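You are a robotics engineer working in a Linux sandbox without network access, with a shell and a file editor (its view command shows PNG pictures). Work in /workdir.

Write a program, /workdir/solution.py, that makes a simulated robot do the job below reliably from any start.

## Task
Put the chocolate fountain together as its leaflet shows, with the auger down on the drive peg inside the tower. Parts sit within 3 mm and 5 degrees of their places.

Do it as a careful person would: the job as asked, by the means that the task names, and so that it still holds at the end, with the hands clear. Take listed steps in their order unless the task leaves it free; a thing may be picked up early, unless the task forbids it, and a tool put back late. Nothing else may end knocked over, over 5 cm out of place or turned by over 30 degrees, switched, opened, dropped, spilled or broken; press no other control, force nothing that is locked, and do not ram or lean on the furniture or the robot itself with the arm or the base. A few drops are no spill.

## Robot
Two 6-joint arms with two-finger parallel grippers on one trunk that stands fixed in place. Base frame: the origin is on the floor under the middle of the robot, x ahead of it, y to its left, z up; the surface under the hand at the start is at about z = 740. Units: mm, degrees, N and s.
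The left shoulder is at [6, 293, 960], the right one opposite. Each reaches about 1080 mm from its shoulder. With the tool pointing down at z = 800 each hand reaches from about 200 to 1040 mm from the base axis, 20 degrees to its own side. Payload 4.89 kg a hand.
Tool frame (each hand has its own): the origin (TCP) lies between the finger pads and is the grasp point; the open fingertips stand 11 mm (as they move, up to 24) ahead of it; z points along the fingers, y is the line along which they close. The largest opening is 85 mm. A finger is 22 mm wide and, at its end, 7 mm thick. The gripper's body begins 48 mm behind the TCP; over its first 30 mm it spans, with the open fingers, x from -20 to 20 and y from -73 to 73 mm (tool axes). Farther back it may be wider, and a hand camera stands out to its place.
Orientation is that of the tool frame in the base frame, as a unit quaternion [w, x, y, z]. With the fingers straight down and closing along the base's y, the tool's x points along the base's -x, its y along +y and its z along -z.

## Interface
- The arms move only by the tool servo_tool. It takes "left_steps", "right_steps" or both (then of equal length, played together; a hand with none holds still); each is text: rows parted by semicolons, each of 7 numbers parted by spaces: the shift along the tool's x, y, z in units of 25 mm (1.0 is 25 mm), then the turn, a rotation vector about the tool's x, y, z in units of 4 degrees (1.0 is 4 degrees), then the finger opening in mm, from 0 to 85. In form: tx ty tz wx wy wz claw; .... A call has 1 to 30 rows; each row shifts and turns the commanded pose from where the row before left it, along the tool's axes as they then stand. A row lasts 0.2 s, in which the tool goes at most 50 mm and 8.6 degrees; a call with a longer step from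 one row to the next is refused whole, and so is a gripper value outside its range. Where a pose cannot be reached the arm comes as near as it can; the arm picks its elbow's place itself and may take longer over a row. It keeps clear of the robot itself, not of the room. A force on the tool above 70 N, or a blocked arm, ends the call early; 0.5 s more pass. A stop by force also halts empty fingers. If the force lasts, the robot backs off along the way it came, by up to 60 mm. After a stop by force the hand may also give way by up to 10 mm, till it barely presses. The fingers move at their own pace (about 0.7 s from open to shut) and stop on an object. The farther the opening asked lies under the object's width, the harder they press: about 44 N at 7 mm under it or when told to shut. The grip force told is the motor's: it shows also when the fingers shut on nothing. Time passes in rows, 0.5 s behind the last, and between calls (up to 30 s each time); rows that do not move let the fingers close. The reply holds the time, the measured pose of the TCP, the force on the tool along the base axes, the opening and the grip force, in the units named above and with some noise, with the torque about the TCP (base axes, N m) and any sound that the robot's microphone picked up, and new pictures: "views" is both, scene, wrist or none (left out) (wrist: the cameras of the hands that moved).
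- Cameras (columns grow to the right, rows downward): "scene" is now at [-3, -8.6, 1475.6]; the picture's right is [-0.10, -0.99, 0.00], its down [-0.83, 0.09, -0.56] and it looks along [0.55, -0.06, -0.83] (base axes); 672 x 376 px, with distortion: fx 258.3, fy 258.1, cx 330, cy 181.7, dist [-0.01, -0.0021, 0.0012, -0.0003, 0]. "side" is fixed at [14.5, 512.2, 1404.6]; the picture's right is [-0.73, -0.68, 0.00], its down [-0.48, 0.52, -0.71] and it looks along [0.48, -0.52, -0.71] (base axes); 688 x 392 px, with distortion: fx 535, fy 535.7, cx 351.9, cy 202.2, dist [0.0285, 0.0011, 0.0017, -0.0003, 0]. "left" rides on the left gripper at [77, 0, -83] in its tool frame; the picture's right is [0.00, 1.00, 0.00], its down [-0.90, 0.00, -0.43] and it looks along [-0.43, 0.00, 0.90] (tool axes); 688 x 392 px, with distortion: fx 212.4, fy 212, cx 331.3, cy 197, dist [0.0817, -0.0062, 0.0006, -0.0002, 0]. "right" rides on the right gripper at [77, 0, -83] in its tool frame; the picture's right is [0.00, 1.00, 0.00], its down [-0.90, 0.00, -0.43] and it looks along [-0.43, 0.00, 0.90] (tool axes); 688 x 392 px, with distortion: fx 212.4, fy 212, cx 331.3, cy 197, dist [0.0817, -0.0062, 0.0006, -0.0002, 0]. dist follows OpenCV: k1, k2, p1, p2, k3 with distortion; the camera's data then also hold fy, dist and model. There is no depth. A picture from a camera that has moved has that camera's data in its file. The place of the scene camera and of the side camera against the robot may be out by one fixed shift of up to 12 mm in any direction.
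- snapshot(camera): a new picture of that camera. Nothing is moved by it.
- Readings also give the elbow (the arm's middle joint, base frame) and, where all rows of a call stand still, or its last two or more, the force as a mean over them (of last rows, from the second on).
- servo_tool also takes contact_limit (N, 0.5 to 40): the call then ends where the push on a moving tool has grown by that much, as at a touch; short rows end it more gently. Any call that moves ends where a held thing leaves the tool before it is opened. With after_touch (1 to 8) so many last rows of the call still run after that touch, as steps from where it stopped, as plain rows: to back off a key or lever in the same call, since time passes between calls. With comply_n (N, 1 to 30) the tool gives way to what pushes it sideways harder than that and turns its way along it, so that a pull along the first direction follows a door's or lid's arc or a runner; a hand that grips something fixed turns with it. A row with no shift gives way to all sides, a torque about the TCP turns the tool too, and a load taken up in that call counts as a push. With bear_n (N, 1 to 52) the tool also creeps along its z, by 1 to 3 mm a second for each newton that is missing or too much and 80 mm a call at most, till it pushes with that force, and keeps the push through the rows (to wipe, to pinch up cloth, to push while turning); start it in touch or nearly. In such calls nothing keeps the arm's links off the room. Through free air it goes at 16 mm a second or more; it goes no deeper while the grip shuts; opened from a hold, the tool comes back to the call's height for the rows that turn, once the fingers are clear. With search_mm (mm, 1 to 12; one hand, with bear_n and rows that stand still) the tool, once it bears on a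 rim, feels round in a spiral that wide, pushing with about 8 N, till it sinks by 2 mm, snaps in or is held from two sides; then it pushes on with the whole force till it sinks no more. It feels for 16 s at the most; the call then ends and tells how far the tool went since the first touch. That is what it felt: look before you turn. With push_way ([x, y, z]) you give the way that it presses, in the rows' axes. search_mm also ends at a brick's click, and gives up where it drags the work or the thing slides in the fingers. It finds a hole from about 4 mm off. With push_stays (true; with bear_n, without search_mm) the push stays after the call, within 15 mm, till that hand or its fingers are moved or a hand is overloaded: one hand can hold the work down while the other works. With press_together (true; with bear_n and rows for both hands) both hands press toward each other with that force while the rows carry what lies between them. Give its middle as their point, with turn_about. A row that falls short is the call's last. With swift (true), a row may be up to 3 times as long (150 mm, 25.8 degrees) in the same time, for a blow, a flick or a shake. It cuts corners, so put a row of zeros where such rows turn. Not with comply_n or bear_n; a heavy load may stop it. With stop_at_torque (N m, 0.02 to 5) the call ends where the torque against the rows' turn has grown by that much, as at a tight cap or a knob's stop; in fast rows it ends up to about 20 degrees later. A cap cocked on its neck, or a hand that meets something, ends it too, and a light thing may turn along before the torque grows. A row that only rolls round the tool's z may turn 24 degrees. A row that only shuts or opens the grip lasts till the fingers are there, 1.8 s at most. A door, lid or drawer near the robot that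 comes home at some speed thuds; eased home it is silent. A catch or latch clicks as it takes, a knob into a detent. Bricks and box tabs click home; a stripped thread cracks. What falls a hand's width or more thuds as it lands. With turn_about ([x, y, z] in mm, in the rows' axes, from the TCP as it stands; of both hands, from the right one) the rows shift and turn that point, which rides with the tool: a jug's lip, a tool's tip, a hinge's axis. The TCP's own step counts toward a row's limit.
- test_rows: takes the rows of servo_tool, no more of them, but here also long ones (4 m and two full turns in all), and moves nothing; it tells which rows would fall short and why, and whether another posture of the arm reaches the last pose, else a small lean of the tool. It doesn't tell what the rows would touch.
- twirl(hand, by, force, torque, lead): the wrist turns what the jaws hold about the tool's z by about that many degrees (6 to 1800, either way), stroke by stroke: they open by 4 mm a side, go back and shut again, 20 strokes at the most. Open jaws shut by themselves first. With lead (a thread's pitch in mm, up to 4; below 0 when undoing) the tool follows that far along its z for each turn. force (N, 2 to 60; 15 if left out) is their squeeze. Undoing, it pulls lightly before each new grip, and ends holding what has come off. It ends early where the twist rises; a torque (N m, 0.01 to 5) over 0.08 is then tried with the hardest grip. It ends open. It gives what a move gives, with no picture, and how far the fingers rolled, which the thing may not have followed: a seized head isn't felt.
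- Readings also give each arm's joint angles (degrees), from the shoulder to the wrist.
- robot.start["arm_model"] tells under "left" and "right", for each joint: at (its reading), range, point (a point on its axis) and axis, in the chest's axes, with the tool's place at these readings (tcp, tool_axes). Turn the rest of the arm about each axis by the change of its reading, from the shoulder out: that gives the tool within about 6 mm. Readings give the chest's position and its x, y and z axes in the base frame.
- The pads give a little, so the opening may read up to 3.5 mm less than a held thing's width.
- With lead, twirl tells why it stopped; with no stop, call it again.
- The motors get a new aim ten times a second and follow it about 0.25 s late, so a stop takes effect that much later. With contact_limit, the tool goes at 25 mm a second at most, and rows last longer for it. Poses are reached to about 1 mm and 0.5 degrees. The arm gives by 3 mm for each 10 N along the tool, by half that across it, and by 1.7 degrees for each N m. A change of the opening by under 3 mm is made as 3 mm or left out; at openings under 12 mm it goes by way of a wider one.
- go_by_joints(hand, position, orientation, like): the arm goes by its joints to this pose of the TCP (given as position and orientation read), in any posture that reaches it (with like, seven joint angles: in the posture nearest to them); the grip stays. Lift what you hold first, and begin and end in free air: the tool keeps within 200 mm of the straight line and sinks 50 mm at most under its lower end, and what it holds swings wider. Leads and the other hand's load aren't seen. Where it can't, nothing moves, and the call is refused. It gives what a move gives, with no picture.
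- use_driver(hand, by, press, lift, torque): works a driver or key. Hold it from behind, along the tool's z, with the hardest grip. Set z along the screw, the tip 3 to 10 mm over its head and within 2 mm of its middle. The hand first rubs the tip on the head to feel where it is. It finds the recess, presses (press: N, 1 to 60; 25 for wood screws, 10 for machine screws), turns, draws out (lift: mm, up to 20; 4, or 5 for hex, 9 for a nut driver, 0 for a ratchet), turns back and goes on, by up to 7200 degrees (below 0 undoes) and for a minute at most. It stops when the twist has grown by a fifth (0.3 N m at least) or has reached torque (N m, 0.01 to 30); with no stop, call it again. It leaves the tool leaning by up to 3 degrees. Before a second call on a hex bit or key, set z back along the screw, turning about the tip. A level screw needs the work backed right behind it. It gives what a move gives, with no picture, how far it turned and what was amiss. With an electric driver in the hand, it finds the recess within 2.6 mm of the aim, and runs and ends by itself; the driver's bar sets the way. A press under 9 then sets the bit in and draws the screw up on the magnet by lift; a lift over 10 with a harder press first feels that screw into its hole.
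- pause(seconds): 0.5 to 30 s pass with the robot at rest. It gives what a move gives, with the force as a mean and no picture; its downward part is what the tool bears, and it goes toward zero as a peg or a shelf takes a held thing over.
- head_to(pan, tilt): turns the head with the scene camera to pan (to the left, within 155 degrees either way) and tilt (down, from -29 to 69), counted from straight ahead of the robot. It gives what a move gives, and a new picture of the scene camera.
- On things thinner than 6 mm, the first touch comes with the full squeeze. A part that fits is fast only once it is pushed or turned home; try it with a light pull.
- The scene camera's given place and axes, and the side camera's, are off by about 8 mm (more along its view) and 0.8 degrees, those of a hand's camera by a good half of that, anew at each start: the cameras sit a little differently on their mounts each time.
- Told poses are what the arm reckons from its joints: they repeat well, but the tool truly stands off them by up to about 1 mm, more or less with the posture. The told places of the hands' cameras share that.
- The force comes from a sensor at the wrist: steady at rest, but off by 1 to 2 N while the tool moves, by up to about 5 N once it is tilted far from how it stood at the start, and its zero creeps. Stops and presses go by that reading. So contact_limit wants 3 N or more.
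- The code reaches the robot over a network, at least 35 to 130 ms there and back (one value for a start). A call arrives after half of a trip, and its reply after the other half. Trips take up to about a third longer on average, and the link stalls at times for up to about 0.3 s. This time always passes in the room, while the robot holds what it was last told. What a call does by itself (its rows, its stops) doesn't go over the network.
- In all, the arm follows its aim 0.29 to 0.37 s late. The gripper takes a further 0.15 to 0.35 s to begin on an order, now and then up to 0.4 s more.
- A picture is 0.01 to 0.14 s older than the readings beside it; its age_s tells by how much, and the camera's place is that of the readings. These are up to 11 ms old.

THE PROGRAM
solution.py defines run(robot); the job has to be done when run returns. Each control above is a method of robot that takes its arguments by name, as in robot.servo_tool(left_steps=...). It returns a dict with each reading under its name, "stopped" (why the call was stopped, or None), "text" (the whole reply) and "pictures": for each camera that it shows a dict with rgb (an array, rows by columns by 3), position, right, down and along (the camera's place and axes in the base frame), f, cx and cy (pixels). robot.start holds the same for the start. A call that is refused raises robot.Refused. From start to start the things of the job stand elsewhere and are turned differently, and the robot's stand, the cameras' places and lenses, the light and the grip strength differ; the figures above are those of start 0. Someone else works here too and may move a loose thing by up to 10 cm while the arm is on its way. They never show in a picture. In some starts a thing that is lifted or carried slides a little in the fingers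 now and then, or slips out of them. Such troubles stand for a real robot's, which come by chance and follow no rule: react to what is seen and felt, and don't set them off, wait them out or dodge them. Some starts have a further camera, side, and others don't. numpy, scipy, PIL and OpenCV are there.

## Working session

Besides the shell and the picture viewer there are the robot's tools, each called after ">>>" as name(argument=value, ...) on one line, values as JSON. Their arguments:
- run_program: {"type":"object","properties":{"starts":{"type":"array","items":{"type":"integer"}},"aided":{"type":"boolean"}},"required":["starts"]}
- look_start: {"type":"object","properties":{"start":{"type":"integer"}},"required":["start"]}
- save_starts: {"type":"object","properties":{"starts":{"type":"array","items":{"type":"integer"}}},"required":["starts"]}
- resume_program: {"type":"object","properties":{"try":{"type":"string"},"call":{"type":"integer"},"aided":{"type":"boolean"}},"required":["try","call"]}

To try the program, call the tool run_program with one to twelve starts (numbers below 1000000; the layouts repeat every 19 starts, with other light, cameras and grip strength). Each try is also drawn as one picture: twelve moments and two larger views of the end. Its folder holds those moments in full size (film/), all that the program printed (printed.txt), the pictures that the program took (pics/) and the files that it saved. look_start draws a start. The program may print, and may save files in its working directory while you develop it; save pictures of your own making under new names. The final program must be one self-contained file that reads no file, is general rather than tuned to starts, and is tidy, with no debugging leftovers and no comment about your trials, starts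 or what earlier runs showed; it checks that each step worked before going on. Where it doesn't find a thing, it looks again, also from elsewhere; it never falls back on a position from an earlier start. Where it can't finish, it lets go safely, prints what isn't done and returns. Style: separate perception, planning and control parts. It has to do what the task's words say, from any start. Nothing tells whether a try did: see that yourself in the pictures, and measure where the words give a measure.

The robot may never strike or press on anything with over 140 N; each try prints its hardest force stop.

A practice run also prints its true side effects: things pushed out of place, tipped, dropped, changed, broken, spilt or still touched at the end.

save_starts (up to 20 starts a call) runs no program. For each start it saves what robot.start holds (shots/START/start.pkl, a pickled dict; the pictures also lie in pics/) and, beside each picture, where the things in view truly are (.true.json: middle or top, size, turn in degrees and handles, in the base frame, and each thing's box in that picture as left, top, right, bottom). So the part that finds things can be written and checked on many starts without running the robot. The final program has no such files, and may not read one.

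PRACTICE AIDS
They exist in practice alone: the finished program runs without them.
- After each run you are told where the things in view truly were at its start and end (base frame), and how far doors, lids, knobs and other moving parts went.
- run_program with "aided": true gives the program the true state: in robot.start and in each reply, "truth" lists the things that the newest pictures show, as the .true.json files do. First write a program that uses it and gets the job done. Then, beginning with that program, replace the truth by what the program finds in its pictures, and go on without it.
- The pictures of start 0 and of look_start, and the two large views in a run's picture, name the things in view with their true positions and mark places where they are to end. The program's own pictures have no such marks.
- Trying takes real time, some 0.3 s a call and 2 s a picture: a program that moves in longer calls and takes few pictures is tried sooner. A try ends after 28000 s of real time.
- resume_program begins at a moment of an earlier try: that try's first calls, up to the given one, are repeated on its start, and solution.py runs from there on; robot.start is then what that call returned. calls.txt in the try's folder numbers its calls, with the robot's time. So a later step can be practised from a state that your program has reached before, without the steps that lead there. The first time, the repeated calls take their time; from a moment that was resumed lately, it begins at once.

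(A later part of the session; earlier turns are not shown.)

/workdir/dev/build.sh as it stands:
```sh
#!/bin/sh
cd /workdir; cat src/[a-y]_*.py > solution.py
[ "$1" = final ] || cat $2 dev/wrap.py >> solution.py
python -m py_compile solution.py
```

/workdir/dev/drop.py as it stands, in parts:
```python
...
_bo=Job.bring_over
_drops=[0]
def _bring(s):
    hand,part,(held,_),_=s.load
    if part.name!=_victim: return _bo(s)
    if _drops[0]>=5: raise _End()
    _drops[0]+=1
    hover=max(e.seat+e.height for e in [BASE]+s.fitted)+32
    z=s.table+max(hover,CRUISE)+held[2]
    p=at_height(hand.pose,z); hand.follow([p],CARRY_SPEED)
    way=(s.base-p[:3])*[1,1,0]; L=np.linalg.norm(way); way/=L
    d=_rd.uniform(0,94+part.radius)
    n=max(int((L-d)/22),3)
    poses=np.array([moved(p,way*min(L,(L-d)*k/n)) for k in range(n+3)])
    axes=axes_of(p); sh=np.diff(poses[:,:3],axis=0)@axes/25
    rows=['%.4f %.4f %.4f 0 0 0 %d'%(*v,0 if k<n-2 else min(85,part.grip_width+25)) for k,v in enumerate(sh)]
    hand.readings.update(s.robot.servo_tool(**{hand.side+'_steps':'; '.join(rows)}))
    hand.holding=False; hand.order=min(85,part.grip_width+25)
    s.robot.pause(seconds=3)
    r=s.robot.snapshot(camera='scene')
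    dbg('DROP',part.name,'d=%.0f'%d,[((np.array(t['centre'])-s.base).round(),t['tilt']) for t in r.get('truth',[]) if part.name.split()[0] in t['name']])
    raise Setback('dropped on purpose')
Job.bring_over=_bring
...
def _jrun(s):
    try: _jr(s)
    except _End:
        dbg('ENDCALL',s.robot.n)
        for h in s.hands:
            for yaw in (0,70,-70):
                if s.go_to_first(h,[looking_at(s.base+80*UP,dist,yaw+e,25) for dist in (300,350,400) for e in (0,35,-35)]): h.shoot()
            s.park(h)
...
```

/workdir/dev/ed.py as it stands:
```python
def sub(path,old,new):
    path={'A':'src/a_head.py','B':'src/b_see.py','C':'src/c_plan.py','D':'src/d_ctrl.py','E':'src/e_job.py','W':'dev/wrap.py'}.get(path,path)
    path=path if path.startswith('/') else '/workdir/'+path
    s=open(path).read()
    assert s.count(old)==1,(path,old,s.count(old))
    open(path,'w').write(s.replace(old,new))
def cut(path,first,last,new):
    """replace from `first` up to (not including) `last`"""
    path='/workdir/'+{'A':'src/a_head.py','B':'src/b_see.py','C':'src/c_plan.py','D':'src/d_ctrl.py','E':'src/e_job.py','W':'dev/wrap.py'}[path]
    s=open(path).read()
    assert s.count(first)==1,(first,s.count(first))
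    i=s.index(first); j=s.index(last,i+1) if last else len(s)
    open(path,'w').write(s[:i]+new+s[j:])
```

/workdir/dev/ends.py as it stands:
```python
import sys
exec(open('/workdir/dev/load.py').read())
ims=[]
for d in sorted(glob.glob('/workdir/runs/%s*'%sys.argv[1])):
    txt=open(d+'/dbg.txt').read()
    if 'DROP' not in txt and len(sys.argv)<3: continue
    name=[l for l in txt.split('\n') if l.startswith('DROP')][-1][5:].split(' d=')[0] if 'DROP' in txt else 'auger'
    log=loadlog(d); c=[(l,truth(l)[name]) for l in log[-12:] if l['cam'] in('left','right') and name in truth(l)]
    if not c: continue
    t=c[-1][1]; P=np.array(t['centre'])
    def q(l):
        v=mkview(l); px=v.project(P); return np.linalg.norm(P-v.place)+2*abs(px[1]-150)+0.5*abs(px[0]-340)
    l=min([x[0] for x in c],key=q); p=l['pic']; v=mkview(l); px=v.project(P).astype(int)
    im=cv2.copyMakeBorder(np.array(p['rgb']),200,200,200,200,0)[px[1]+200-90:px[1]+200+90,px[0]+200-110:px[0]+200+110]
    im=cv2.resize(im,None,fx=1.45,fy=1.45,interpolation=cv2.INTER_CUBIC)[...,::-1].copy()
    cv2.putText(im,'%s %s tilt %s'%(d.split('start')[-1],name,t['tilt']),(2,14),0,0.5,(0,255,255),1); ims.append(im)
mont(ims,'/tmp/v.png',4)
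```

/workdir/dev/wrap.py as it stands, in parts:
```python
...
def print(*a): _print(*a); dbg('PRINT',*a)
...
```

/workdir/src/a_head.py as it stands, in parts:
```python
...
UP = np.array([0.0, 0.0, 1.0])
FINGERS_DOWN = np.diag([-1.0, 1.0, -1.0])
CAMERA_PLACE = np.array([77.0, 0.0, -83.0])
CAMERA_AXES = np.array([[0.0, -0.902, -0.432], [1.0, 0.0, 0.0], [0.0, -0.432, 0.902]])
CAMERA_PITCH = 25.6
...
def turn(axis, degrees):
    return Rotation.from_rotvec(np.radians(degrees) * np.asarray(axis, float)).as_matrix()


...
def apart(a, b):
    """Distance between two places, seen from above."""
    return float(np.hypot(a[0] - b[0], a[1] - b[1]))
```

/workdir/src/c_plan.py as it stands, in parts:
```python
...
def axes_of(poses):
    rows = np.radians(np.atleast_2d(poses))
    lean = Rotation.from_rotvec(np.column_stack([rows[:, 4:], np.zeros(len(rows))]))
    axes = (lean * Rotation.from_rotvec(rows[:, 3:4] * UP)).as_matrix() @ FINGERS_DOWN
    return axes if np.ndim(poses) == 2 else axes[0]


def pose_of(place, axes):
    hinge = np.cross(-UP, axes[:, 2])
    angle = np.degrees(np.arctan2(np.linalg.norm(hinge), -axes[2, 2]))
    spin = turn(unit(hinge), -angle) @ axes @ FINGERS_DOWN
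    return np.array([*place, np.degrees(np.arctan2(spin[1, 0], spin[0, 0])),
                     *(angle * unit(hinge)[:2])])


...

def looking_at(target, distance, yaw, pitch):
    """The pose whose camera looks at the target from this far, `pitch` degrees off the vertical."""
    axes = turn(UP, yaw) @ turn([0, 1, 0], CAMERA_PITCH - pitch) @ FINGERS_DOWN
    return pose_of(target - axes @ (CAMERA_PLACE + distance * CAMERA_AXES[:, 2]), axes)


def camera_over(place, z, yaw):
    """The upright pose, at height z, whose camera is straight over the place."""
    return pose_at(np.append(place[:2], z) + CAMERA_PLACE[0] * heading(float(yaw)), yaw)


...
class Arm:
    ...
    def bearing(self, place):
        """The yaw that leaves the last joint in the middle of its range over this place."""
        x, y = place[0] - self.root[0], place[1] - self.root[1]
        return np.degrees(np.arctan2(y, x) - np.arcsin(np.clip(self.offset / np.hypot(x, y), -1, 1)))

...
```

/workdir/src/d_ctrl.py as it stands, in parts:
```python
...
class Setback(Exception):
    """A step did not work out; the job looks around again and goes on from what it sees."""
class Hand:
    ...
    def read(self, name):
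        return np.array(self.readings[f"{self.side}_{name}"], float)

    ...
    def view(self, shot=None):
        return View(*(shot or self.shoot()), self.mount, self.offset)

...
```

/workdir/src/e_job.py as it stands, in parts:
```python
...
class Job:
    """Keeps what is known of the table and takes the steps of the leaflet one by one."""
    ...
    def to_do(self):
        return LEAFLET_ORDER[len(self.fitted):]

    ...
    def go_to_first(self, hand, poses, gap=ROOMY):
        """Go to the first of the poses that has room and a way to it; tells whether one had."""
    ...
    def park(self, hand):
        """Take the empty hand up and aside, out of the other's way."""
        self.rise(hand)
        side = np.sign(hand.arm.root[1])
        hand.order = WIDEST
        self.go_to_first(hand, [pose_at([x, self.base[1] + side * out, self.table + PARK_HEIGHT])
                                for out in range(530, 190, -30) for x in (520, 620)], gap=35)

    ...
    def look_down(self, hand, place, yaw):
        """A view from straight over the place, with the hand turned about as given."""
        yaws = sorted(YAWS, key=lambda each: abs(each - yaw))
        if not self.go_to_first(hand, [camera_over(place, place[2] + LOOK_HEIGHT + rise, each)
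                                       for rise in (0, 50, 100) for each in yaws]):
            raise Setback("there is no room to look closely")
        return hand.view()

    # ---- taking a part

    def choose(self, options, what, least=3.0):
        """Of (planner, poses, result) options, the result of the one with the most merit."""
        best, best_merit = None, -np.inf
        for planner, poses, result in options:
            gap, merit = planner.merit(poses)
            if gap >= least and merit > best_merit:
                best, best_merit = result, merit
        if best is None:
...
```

```bash
cd /workdir; cat > /tmp/e.py <<'E'
exec(open('/workdir/dev/ed.py').read())
cut('C','def looking_at(','def camera_over','''def looking_at(target, distance, yaw, pitch, above=0.0):
    """The pose whose camera sees the target from this far, `pitch` degrees off the vertical.

    The target shows `above` degrees above the middle of the picture, away from the fingers.
    """
    axes = turn(UP, yaw) @ turn([0, 1, 0], CAMERA_PITCH - above - pitch) @ FINGERS_DOWN
    sight = turn([0, 1, 0], above) @ CAMERA_AXES[:, 2]
    return pose_of(target - axes @ (CAMERA_PLACE + distance * sight), axes)


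''')
sub('E','''    # ---- taking a part
''','''    def look_round(self, target, nearest):
        """Views of a place from all round it, each from as near as there is room for."""
        hand = min(self.hands, key=lambda hand: apart(hand.arm.root, target))
        views = []
        for yaw in hand.arm.bearing(target) + np.array([-135, -45, 45, 135]):
            looks = product(range(nearest, 340, 30), (28, 14), (0, -20, 20))
            if self.go_to_first(hand, [looking_at(target, distance, yaw + extra, pitch, above=15)
                                       for distance, pitch, extra in looks]):
                views.append(hand.view())
        self.park(hand)
        return views

    # ---- taking a part
''')
s=open('dev/drop.py').read()
s=s[:s.index("        for h in s.hands:\n            for yaw in (0,70")]+'''        part=s.to_do[0]
        def ring_base(): s.look_round(s.base+80*UP,250)
        def ring_part(): s.look_round(np.array(_last[0]),170)
        ring_base(); ring_part()
Job.run=_jrun
'''
s=s.replace("    raise Setback('dropped on purpose')","    for t in r.get('truth',[]):\n        if part.name.split()[0] in t['name']: _last[0]=t['centre']\n    raise Setback('dropped on purpose')").replace("_drops=[0]","_drops=[0]; _last=[None]")
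s=s.replace("_drops[0]+=1","_drops[0]+=1; _last[0]=s.base+80*UP")
open('dev/drop.py','w').write(s)
E
python /tmp/e.py; python - <<'E'
exec(open('/workdir/dev/load.py').read())
for above in (0,15):
  p=looking_at(np.zeros(3),200,30,28,above); A=axes_of(p); c=p[:3]+A@CAMERA_PLACE; q=(-c)@A@CAMERA_AXES
  print(p,c,np.degrees(np.arctan2(np.hypot(*c[:2]),c[2])),q)
E
(echo "VICTIMS=['small tier','crown','auger','small tier','crown']"; cat dev/drop.py) > /tmp/drop.py; dev/build.sh dev /tmp/drop.py
```

```text
[-11.67  -6.74  96.92  30.     1.2   -2.08] [-81.3  -46.94 176.62] 27.99142414243233 [  0.     0.   200.05]
[  3.83   2.21 120.45  30.     8.7  -15.07] [-81.3  -46.94 176.62] 27.99142414243233 [ -0.   -51.78 193.23]
```

>>> run_program(starts=[0,1,2,3,4,7,8,9,10,11,12,14], aided=true)

```text
start 0: the program ran to its end; ended at 882 s after 521 calls; force stops 0; side effects: none; picture: runs/016_start0/film.png
truly, at the start (base frame, mm): chocolate fountain base middle [467.0, 13.0, 787.0], turned -88.0 degrees; white auger middle [480.0, 171.0, 807.0], turned 154.0 degrees; fountain tower middle [638.0, -244.0, 808.0], turned 98.0 degrees; large fountain tier middle [370.0, 243.0, 761.0], turned 88.0 degrees; small fountain tier middle [402.0, -202.0, 758.0], turned 148.0 degrees; fountain crown middle [636.0, -60.0, 754.0], turned 25.0 degrees; drying peg middle [555.0, 170.0, 754.0], turned -90.0 degrees; fountain leaflet middle [818.0, -68.0, 873.0], turned -82.0 degrees
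truly, at the end (base frame, mm): chocolate fountain base middle [467.0, 13.0, 787.0], turned -88.0 degrees; white auger middle [467.0, 13.0, 875.0], turned 161.0 degrees; fountain tower middle [468.0, 12.0, 876.0], turned 131.0 degrees; large fountain tier middle [467.0, 12.0, 861.0], turned 72.0 degrees; small fountain tier middle [467.0, 11.0, 904.0], turned 164.0 degrees; fountain crown middle [637.0, -44.0, 754.0], turned 127.0 degrees; piston rod middle [525.0, 480.0, 838.0], turned -90.0 degrees; glaze depositor middle [455.0, 660.0, 842.0], turned -90.0 degrees; coil spring middle [525.0, 420.0, 765.0], turned -90.0 degrees; brass thumb nut middle [435.0, 480.0, 756.0], turned 90.0 degrees; white parts board middle [480.0, 450.0, 765.0], turned -90.0 degrees; brass thumb nut middle [435.0, 420.0, 756.0], turned 90.0 degrees; depositor leaflet middle [813.0, 660.0, 873.0], turned -90.0 degrees
Setback: the part slipped out of the fingers.
Setback: the part slipped out of the fingers.
Setback: the part slipped out of the fingers.
Setback: dropped on purpose.
Setback: the crown is not where it was seen.
Setback: the crown is not where it was seen.
Setback: the crown is not where it was seen.
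Setback: the crown is not where it was seen.
Setback: the crown is not where it was seen.
Not done, still to be fitted: crown

start 1: the program ran to its end; ended at 311 s after 187 calls; force stops 0; side effects: none; picture: runs/016_start1/film.png
truly, at the start (base frame, mm): chocolate fountain base middle [581.0, -56.0, 787.0], turned 4.0 degrees; white auger middle [759.0, 11.0, 807.0], turned 169.0 degrees; fountain tower middle [734.0, -96.0, 808.0], turned -96.0 degrees; large fountain tier middle [537.0, 231.0, 761.0], turned -146.0 degrees; small fountain tier middle [647.0, -359.0, 758.0], turned -174.0 degrees; fountain crown middle [520.0, -214.0, 754.0], turned -21.0 degrees; drying peg middle [705.0, 120.0, 754.0], turned -90.0 degrees; brass thumb nut middle [585.0, 370.0, 756.0], turned 90.0 degrees; piston rod middle [675.0, 430.0, 838.0], turned -90.0 degrees; coil spring middle [675.0, 370.0, 765.0], turned -90.0 degrees
truly, at the end (base frame, mm): chocolate fountain base middle [581.0, -56.0, 787.0], turned 4.0 degrees; white auger middle [623.0, -41.0, 875.0], turned 178.0 degrees; fountain tower middle [734.0, -96.0, 808.0], turned -96.0 degrees; large fountain tier middle [537.0, 231.0, 761.0], turned -146.0 degrees; small fountain tier middle [647.0, -359.0, 758.0], turned -174.0 degrees; fountain crown middle [520.0, -214.0, 754.0], turned -21.0 degrees; piston rod middle [675.0, 430.0, 838.0], turned -90.0 degrees; brass thumb nut middle [585.0, 430.0, 756.0], turned 90.0 degrees; glaze depositor middle [605.0, 610.0, 842.0], turned -90.0 degrees; brass thumb nut middle [585.0, 370.0, 756.0], turned 90.0 degrees; white parts board middle [630.0, 400.0, 765.0], turned -90.0 degrees; coil spring middle [675.0, 370.0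, 765.0], turned -90.0 degrees
Setback: dropped on purpose.
Setback: the auger is not where it was seen.

start 2: the program ran to its end; ended at 243 s after 149 calls; force stops 0; side effects: none; picture: runs/016_start2/film.png
truly, at the start (base frame, mm): chocolate fountain base middle [578.0, -74.0, 787.0], turned -92.0 degrees; white auger middle [441.0, -1.0, 807.0], turned 54.0 degrees; fountain tower middle [730.0, -180.0, 808.0], turned 119.0 degrees; large fountain tier middle [529.0, 152.0, 761.0], turned -92.0 degrees; small fountain tier middle [526.0, -258.0, 758.0], turned -25.0 degrees; fountain crown middle [694.0, -314.0, 754.0], turned -92.0 degrees; drying peg middle [655.0, 120.0, 754.0], turned -90.0 degrees; fountain leaflet middle [893.0, 47.0, 873.0], turned -88.0 degrees; brass thumb nut middle [535.0, 370.0, 756.0], turned 90.0 degrees; coil spring middle [625.0, 370.0, 765.0], turned -90.0 degrees; piston rod middle [625.0, 430.0, 838.0], turned -90.0 degrees; white parts board middle [580.0, 400.0, 765.0], turned -90.0 degrees
truly, at the end (base frame, mm): chocolate fountain base middle [578.0, -74.0, 787.0], turned -92.0 degrees; white auger middle [586.0, -71.0, 828.0], turned -133.0 degrees; fountain tower middle [730.0, -180.0, 808.0], turned 119.0 degrees; large fountain tier middle [529.0, 152.0, 761.0], turned -92.0 degrees; small fountain tier middle [526.0, -258.0, 758.0], turned -25.0 degrees; fountain crown middle [694.0, -314.0, 754.0], turned -92.0 degrees; piston rod middle [625.0, 430.0, 838.0], turned -90.0 degrees; brass thumb nut middle [535.0, 430.0, 756.0], turned 90.0 degrees; glaze depositor middle [555.0, 610.0, 842.0], turned -90.0 degrees; brass thumb nut middle [535.0, 370.0, 756.0], turned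 90.0 degrees; coil spring middle [625.0, 370.0, 765.0], turned -90.0 degrees; white parts board middle [580.0, 400.0, 765.0], turned -90.0 degrees
Setback: dropped on purpose.

start 3: the program ran to its end; ended at 555 s after 318 calls; force stops 0; side effects: none; picture: runs/016_start3/film.png
truly, at the start (base frame, mm): chocolate fountain base middle [625.0, 0.0, 787.0], turned -94.0 degrees; white auger middle [692.0, 279.0, 807.0], turned 168.0 degrees; fountain tower middle [479.0, 17.0, 808.0], turned -172.0 degrees; large fountain tier middle [523.0, 241.0, 761.0], turned -85.0 degrees; small fountain tier middle [624.0, -301.0, 758.0], turned -100.0 degrees; fountain crown middle [683.0, -161.0, 754.0], turned -63.0 degrees; drying peg middle [705.0, 170.0, 754.0], turned -90.0 degrees; brass thumb nut middle [585.0, 420.0, 756.0], turned 90.0 degrees; fountain leaflet middle [953.0, 97.0, 873.0], turned -98.0 degrees; piston rod middle [675.0, 480.0, 838.0], turned -90.0 degrees; coil spring middle [675.0, 420.0, 765.0], turned -90.0 degrees
truly, at the end (base frame, mm): chocolate fountain base middle [625.0, 0.0, 787.0], turned -94.0 degrees; white auger middle [625.0, 0.0, 875.0], turned 154.0 degrees; fountain tower middle [626.0, -1.0, 876.0], turned -176.0 degrees; large fountain tier middle [626.0, 0.0, 861.0], turned -114.0 degrees; small fountain tier middle [625.0, 0.0, 904.0], turned -70.0 degrees; piston rod middle [675.0, 480.0, 838.0], turned -90.0 degrees; glaze depositor middle [605.0, 660.0, 842.0], turned -90.0 degrees; brass thumb nut middle [585.0, 480.0, 756.0], turned 90.0 degrees; brass thumb nut middle [585.0, 420.0, 756.0], turned 90.0 degrees; white parts board middle [630.0, 450.0, 765.0], turned -90.0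 degrees; coil spring middle [675.0, 420.0, 765.0], turned -90.0 degrees
Setback: the part slipped out of the fingers.
Setback: the part slipped out of the fingers.
Setback: dropped on purpose.

start 4: the program ran to its end; ended at 248 s after 149 calls; force stops 0; side effects: none; picture: runs/016_start4/film.png
truly, at the start (base frame, mm): chocolate fountain base middle [669.0, -51.0, 787.0], turned -87.0 degrees; white auger middle [843.0, 111.0, 807.0], turned 129.0 degrees; fountain tower middle [822.0, -56.0, 808.0], turned 170.0 degrees; large fountain tier middle [599.0, 237.0, 761.0], turned 174.0 degrees; small fountain tier middle [593.0, -286.0, 758.0], turned -175.0 degrees; fountain crown middle [745.0, -249.0, 754.0], turned -44.0 degrees; brass thumb nut middle [635.0, 370.0, 756.0], turned 90.0 degrees; piston rod middle [725.0, 430.0, 838.0], turned -90.0 degrees; drying peg middle [755.0, 120.0, 754.0], turned -90.0 degrees; coil spring middle [725.0, 370.0, 765.0], turned -90.0 degrees; brass thumb nut middle [635.0, 430.0, 756.0], turned 90.0 degrees; white parts board middle [680.0, 400.0, 765.0], turned -90.0 degrees
truly, at the end (base frame, mm): chocolate fountain base middle [669.0, -51.0, 787.0], turned -87.0 degrees; white auger middle [700.0, -21.0, 875.0], turned 138.0 degrees; fountain tower middle [822.0, -56.0, 808.0], turned 170.0 degrees; large fountain tier middle [599.0, 237.0, 761.0], turned 174.0 degrees; small fountain tier middle [593.0, -286.0, 758.0], turned -175.0 degrees; fountain crown middle [745.0, -249.0, 754.0], turned -44.0 degrees; piston rod middle [725.0, 430.0, 838.0], turned -90.0 degrees; brass thumb nut middle [635.0, 430.0, 756.0], turned 90.0 degrees; glaze depositor middle [655.0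, 610.0, 842.0], turned -90.0 degrees; brass thumb nut middle [635.0, 370.0, 756.0], turned 90.0 degrees; white parts board middle [680.0, 400.0, 765.0], turned -90.0 degrees; coil spring middle [725.0, 370.0, 765.0], turned -90.0 degrees
Setback: dropped on purpose.

start 7: the program ran to its end; ended at 685 s after 411 calls; force stops 0; side effects: none; picture: runs/016_start7/film.png
truly, at the start (base frame, mm): chocolate fountain base middle [492.0, 13.0, 787.0], turned -88.0 degrees; white auger middle [408.0, -125.0, 807.0], turned -17.0 degrees; fountain tower middle [612.0, -166.0, 808.0], turned -49.0 degrees; large fountain tier middle [409.0, 231.0, 761.0], turned -152.0 degrees; small fountain tier middle [413.0, -242.0, 758.0], turned -143.0 degrees; fountain crown middle [646.0, -65.0, 754.0], turned -33.0 degrees; drying peg middle [555.0, 170.0, 754.0], turned -90.0 degrees; fountain leaflet middle [829.0, -32.0, 873.0], turned -82.0 degrees; piston rod middle [525.0, 480.0, 838.0], turned -90.0 degrees; coil spring middle [525.0, 420.0, 765.0], turned -90.0 degrees
truly, at the end (base frame, mm): 
Setback: dropped on purpose.
Setback: the fingers met something beside the small tier.
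Setback: the small tier is not where it was seen.
Setback: the fingers met something beside the small tier.
Setback: the fingers met something beside the small tier.
Setback: the fingers met something beside the small tier.
Setback: the small tier is not where it was seen.
Not done, still to be fitted: small tier, crown

start 8: the program ran to its end; ended at 359 s after 205 calls; force stops 0; side effects: ftn high on the floor; picture: runs/016_start8/film.png
truly, at the start (base frame, mm): chocolate fountain base middle [571.0, -76.0, 787.0], turned -90.0 degrees; white auger middle [486.0, -223.0, 807.0], turned 85.0 degrees; fountain tower middle [749.0, -65.0, 808.0], turned -45.0 degrees; large fountain tier middle [487.0, 171.0, 761.0], turned -83.0 degrees; small fountain tier middle [706.0, -352.0, 758.0], turned 157.0 degrees; fountain crown middle [485.0, -316.0, 754.0], turned -152.0 degrees; drying peg middle [655.0, 70.0, 754.0], turned -90.0 degrees; piston rod middle [625.0, 380.0, 838.0], turned -90.0 degrees; brass thumb nut middle [535.0, 320.0, 756.0], turned 90.0 degrees; coil spring middle [625.0, 320.0, 765.0], turned -90.0 degrees; white parts board middle [580.0, 350.0, 765.0], turned -90.0 degrees; brass thumb nut middle [535.0, 380.0, 756.0], turned 90.0 degrees
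truly, at the end (base frame, mm): chocolate fountain base middle [571.0, -76.0, 787.0], turned -90.0 degrees; white auger middle [571.0, -76.0, 875.0], turned 98.0 degrees; fountain tower middle [571.0, -76.0, 876.0], turned -59.0 degrees; large fountain tier middle [571.0, -76.0, 861.0], turned -99.0 degrees; small fountain tier middle [-28.0, -533.0, 18.0], turned 80.0 degrees; fountain crown middle [485.0, -316.0, 754.0], turned -152.0 degrees; piston rod middle [625.0, 380.0, 838.0], turned -90.0 degrees; glaze depositor middle [555.0, 560.0, 842.0], turned -90.0 degrees; brass thumb nut middle [535.0, 380.0, 756.0], turned 90.0 degrees; brass thumb nut middle [535.0, 320.0, 756.0], turned 90.0 degrees; white parts board middle [580.0, 350.0, 765.0], turned -90.0 degrees; coil spring middle [625.0, 320.0, 765.0], turned -90.0 degrees
Setback: dropped on purpose.

start 9: the program ran to its end; ended at 310 s after 187 calls; force stops 0; side effects: none; picture: runs/016_start9/film.png
truly, at the start (base frame, mm): chocolate fountain base middle [577.0, -2.0, 787.0], turned -15.0 degrees; white auger middle [755.0, 14.0, 807.0], turned 152.0 degrees; fountain tower middle [758.0, -164.0, 808.0], turned -45.0 degrees; large fountain tier middle [557.0, 227.0, 761.0], turned -30.0 degrees; small fountain tier middle [482.0, -264.0, 758.0], turned 49.0 degrees; fountain crown middle [608.0, -212.0, 754.0], turned -123.0 degrees; drying peg middle [705.0, 170.0, 754.0], turned -90.0 degrees; brass thumb nut middle [585.0, 420.0, 756.0], turned 90.0 degrees; coil spring middle [675.0, 420.0, 765.0], turned -90.0 degrees; piston rod middle [675.0, 480.0, 838.0], turned -90.0 degrees; white parts board middle [630.0, 450.0, 765.0], turned -90.0 degrees
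truly, at the end (base frame, mm): chocolate fountain base middle [577.0, -2.0, 787.0], turned -15.0 degrees; white auger middle [573.0, 7.0, 828.0], turned 84.0 degrees; fountain tower middle [758.0, -164.0, 808.0], turned -45.0 degrees; large fountain tier middle [557.0, 227.0, 761.0], turned -30.0 degrees; small fountain tier middle [482.0, -264.0, 758.0], turned 49.0 degrees; fountain crown middle [608.0, -212.0, 754.0], turned -123.0 degrees; piston rod middle [675.0, 480.0, 838.0], turned -90.0 degrees; glaze depositor middle [605.0, 660.0, 842.0], turned -90.0 degrees; brass thumb nut middle [585.0, 480.0, 756.0], turned 90.0 degrees; brass thumb nut middle [585.0, 420.0, 756.0], turned 90.0 degrees; white parts board middle [630.0, 450.0, 765.0], turned -90.0 degrees; coil spring middle [675.0, 420.0, 765.0], turned -90.0 degrees
Setback: dropped on purpose.
Setback: the auger is not where it was seen.

start 10: the program ran to its end; ended at 571 s after 332 calls; force stops 0; side effects: none; picture: runs/016_start10/film.png
truly, at the start (base frame, mm): chocolate fountain base middle [494.0, 19.0, 787.0], turned -87.0 degrees; white auger middle [711.0, 198.0, 807.0], turned 0.0 degrees; fountain tower middle [684.0, 51.0, 808.0], turned -107.0 degrees; large fountain tier middle [456.0, 258.0, 761.0], turned -65.0 degrees; small fountain tier middle [486.0, -181.0, 758.0], turned 136.0 degrees; fountain crown middle [557.0, -332.0, 754.0], turned 57.0 degrees; drying peg middle [605.0, 170.0, 754.0], turned -90.0 degrees; piston rod middle [575.0, 480.0, 838.0], turned -90.0 degrees; coil spring middle [575.0, 420.0, 765.0], turned -90.0 degrees; brass thumb nut middle [485.0, 420.0, 756.0], turned 90.0 degrees; white parts board middle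 [530.0, 450.0, 765.0], turned -90.0 degrees; brass thumb nut middle [485.0, 480.0, 756.0], turned 90.0 degrees
truly, at the end (base frame, mm): chocolate fountain base middle [494.0, 19.0, 787.0], turned -87.0 degrees; white auger middle [494.0, 19.0, 875.0], turned -23.0 degrees; fountain tower middle [493.0, 19.0, 876.0], turned -92.0 degrees; large fountain tier middle [493.0, 20.0, 861.0], turned -95.0 degrees; small fountain tier middle [493.0, 20.0, 904.0], turned 108.0 degrees; fountain crown middle [508.0, -68.0, 848.0], turned 62.0 degrees; piston rod middle [575.0, 480.0, 838.0], turned -90.0 degrees; glaze depositor middle [505.0, 660.0, 842.0], turned -90.0 degrees; brass thumb nut middle [485.0, 480.0, 756.0], turned 90.0 degrees; coil spring middle [575.0, 420.0, 765.0], turned -90.0 degrees; white parts board middle [530.0, 450.0, 765.0], turned -90.0 degrees; brass thumb nut middle [485.0, 420.0, 756.0], turned 90.0 degrees; depositor leaflet middle [864.0, 660.0, 873.0], turned -90.0 degrees
Setback: the small tier is not where it was seen.
Setback: dropped on purpose.
Setback: dropped on purpose.

start 11: the program ran to its end; ended at 495 s after 281 calls; force stops 0; side effects: none; picture: runs/016_start11/film.png
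truly, at the start (base frame, mm): chocolate fountain base middle [557.0, 17.0, 787.0], turned -86.0 degrees; white auger middle [717.0, -182.0, 807.0], turned -3.0 degrees; fountain tower middle [767.0, -55.0, 808.0], turned 1.0 degrees; large fountain tier middle [505.0, 271.0, 761.0], turned 117.0 degrees; small fountain tier middle [593.0, -258.0, 758.0], turned 30.0 degrees; fountain crown middle [516.0, -142.0, 754.0], turned 92.0 degrees; drying peg middle [655.0, 170.0, 754.0], turned -90.0 degrees; brass thumb nut middle [535.0, 420.0, 756.0], turned 90.0 degrees; piston rod middle [625.0, 480.0, 838.0], turned -90.0 degrees; coil spring middle [625.0, 420.0, 765.0], turned -90.0 degrees; white parts board middle [580.0, 450.0, 765.0], turned -90.0 degrees; brass thumb nut middle [535.0, 480.0, 756.0], turned 90.0 degrees
truly, at the end (base frame, mm): chocolate fountain base middle [557.0, 17.0, 787.0], turned -86.0 degrees; white auger middle [557.0, 17.0, 875.0], turned -18.0 degrees; fountain tower middle [557.0, 17.0, 876.0], turned 17.0 degrees; large fountain tier middle [557.0, 17.0, 861.0], turned 88.0 degrees; small fountain tier middle [557.0, 17.0, 904.0], turned 57.0 degrees; fountain crown middle [534.0, -54.0, 853.0], turned 97.0 degrees; piston rod middle [625.0, 480.0, 838.0], turned -90.0 degrees; glaze depositor middle [555.0, 660.0, 842.0], turned -90.0 degrees; brass thumb nut middle [535.0, 480.0, 756.0], turned 90.0 degrees; brass thumb nut middle [535.0, 420.0, 756.0], turned 90.0 degrees; white parts board middle [580.0, 450.0, 765.0], turned -90.0 degrees; coil spring middle [625.0, 420.0, 765.0], turned -90.0 degrees
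Setback: the small tier is not where it was seen.
Setback: dropped on purpose.

start 12: the program ran to its end; ended at 652 s after 411 calls; force stops 0; side effects: none; picture: runs/016_start12/film.png
truly, at the start (base frame, mm): chocolate fountain base middle [505.0, -79.0, 787.0], turned -89.0 degrees; white auger middle [657.0, -176.0, 807.0], turned -19.0 degrees; fountain tower middle [590.0, -302.0, 808.0], turned 133.0 degrees; large fountain tier middle [454.0, 197.0, 761.0], turned -86.0 degrees; small fountain tier middle [433.0, -262.0, 758.0], turned -151.0 degrees; fountain crown middle [599.0, -421.0, 754.0], turned 123.0 degrees; drying peg middle [605.0, 70.0, 754.0], turned -90.0 degrees
truly, at the end (base frame, mm): chocolate fountain base middle [505.0, -79.0, 787.0], turned -89.0 degrees; white auger middle [505.0, -79.0, 875.0], turned -22.0 degrees; fountain tower middle [505.0, -80.0, 876.0], turned 159.0 degrees; large fountain tier middle [504.0, -79.0, 861.0], turned -90.0 degrees; small fountain tier middle [435.0, -267.0, 758.0], turned 109.0 degrees; fountain crown middle [599.0, -421.0, 754.0], turned 123.0 degrees; piston rod middle [575.0, 380.0, 838.0], turned -90.0 degrees; glaze depositor middle [505.0, 560.0, 842.0], turned -90.0 degrees; brass thumb nut middle [485.0, 380.0, 756.0], turned 90.0 degrees; coil spring middle [575.0, 320.0, 765.0], turned -90.0 degrees; white parts board middle [530.0, 350.0, 765.0], turned -90.0 degrees; brass thumb nut middle [485.0, 320.0, 756.0], turned 90.0 degrees; depositor leaflet middle [863.0, 560.0, 873.0], turned -90.0 degrees
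Setback: dropped on purpose.
Setback: the small tier is not where it was seen.
Setback: the small tier is not where it was seen.
Setback: the fingers met something beside the small tier.
Setback: the fingers met something beside the small tier.
Setback: the small tier is not where it was seen.
Setback: the fingers met something beside the small tier.
Not done, still to be fitted: small tier, crown

start 14: the program ran to its end; ended at 615 s after 362 calls; force stops 0; side effects: ftn high was dropped, not set down; picture: runs/016_start14/film.png
truly, at the start (base frame, mm): chocolate fountain base middle [585.0, -40.0, 787.0], turned -90.0 degrees; white auger middle [732.0, 97.0, 807.0], turned 68.0 degrees; fountain tower middle [516.0, -221.0, 808.0], turned -2.0 degrees; large fountain tier middle [482.0, 185.0, 761.0], turned -115.0 degrees; small fountain tier middle [629.0, -348.0, 758.0], turned -176.0 degrees; fountain crown middle [663.0, -227.0, 754.0], turned 177.0 degrees; drying peg middle [655.0, 120.0, 754.0], turned -90.0 degrees; fountain leaflet middle [906.0, -13.0, 873.0], turned -89.0 degrees; coil spring middle [625.0, 370.0, 765.0], turned -90.0 degrees
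truly, at the end (base frame, mm): chocolate fountain base middle [585.0, -40.0, 787.0], turned -90.0 degrees; white auger middle [585.0, -40.0, 875.0], turned 99.0 degrees; fountain tower middle [585.0, -39.0, 876.0], turned 13.0 degrees; large fountain tier middle [585.0, -39.0, 861.0], turned -130.0 degrees; small fountain tier middle [574.0, -233.0, 758.0], turned -45.0 degrees; fountain crown middle [663.0, -227.0, 754.0], turned 177.0 degrees; piston rod middle [625.0, 430.0, 838.0], turned -90.0 degrees; glaze depositor middle [555.0, 610.0, 842.0], turned -90.0 degrees; brass thumb nut middle [535.0, 430.0, 756.0], turned 90.0 degrees; brass thumb nut middle [535.0, 370.0, 756.0], turned 90.0 degrees; white parts board middle [580.0, 400.0, 765.0], turned -90.0 degrees; coil spring middle [625.0, 370.0, 765.0], turned -90.0 degrees
Setback: dropped on purpose.
Setback: dropped on purpose.
Setback: dropped on purpose.
Setback: dropped on purpose.
```

```bash
cd /workdir; grep -H 'DROP\|ENDCALL' runs/016*/dbg.txt | cut -c1-150; python dev/ends.py 016
```

```text
runs/016_start0/dbg.txt:DROP crown d=112 [(array([170., -57.,  14.]), 180)]
runs/016_start1/dbg.txt:DROP auger d=28 [(array([ 43.,  16., 135.]), 0)]
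runs/016_start1/dbg.txt:ENDCALL 157
runs/016_start10/dbg.txt:DROP crown d=94 [(array([  19., -119.,   14.]), 0)]
runs/016_start10/dbg.txt:DROP crown d=76 [(array([ 15., -86., 108.]), 0)]
runs/016_start10/dbg.txt:ENDCALL 302
runs/016_start11/dbg.txt:DROP crown d=35 [(array([-23., -72., 113.]), 56)]
runs/016_start11/dbg.txt:ENDCALL 252
runs/016_start12/dbg.txt:DROP small tier d=144 [(array([ -70., -185.,   18.]), 180)]
runs/016_start14/dbg.txt:DROP small tier d=136 [(array([  17., -134.,   18.]), 0)]
runs/016_start14/dbg.txt:DROP small tier d=91 [(array([   4., -277.,   18.]), 0)]
runs/016_start14/dbg.txt:DROP small tier d=101 [(array([   1., -314.,   18.]), 0)]
runs/016_start14/dbg.txt:DROP small tier d=46 [(array([ -12., -193.,   18.]), 180)]
runs/016_start14/dbg.txt:ENDCALL 331
runs/016_start2/dbg.txt:DROP auger d=55 [(array([ 7.,  4., 87.]), 89)]
runs/016_start2/dbg.txt:ENDCALL 119
runs/016_start3/dbg.txt:DROP crown d=30 [(array([260., -65.,  28.]), 80)]
runs/016_start3/dbg.txt:ENDCALL 302
runs/016_start4/dbg.txt:DROP auger d=20 [(array([ 30.,  29., 136.]), 0)]
runs/016_start4/dbg.txt:ENDCALL 119
runs/016_start7/dbg.txt:DROP small tier d=36 [(array([ -76., -234.,   18.]), 180)]
runs/016_start8/dbg.txt:DROP small tier d=74 [(array([-600., -457., -723.]), 0)]
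runs/016_start8/dbg.txt:ENDCALL 189
runs/016_start9/dbg.txt:DROP auger d=58 [(array([-4., 10., 88.]), 91)]
runs/016_start9/dbg.txt:ENDCALL 157
```

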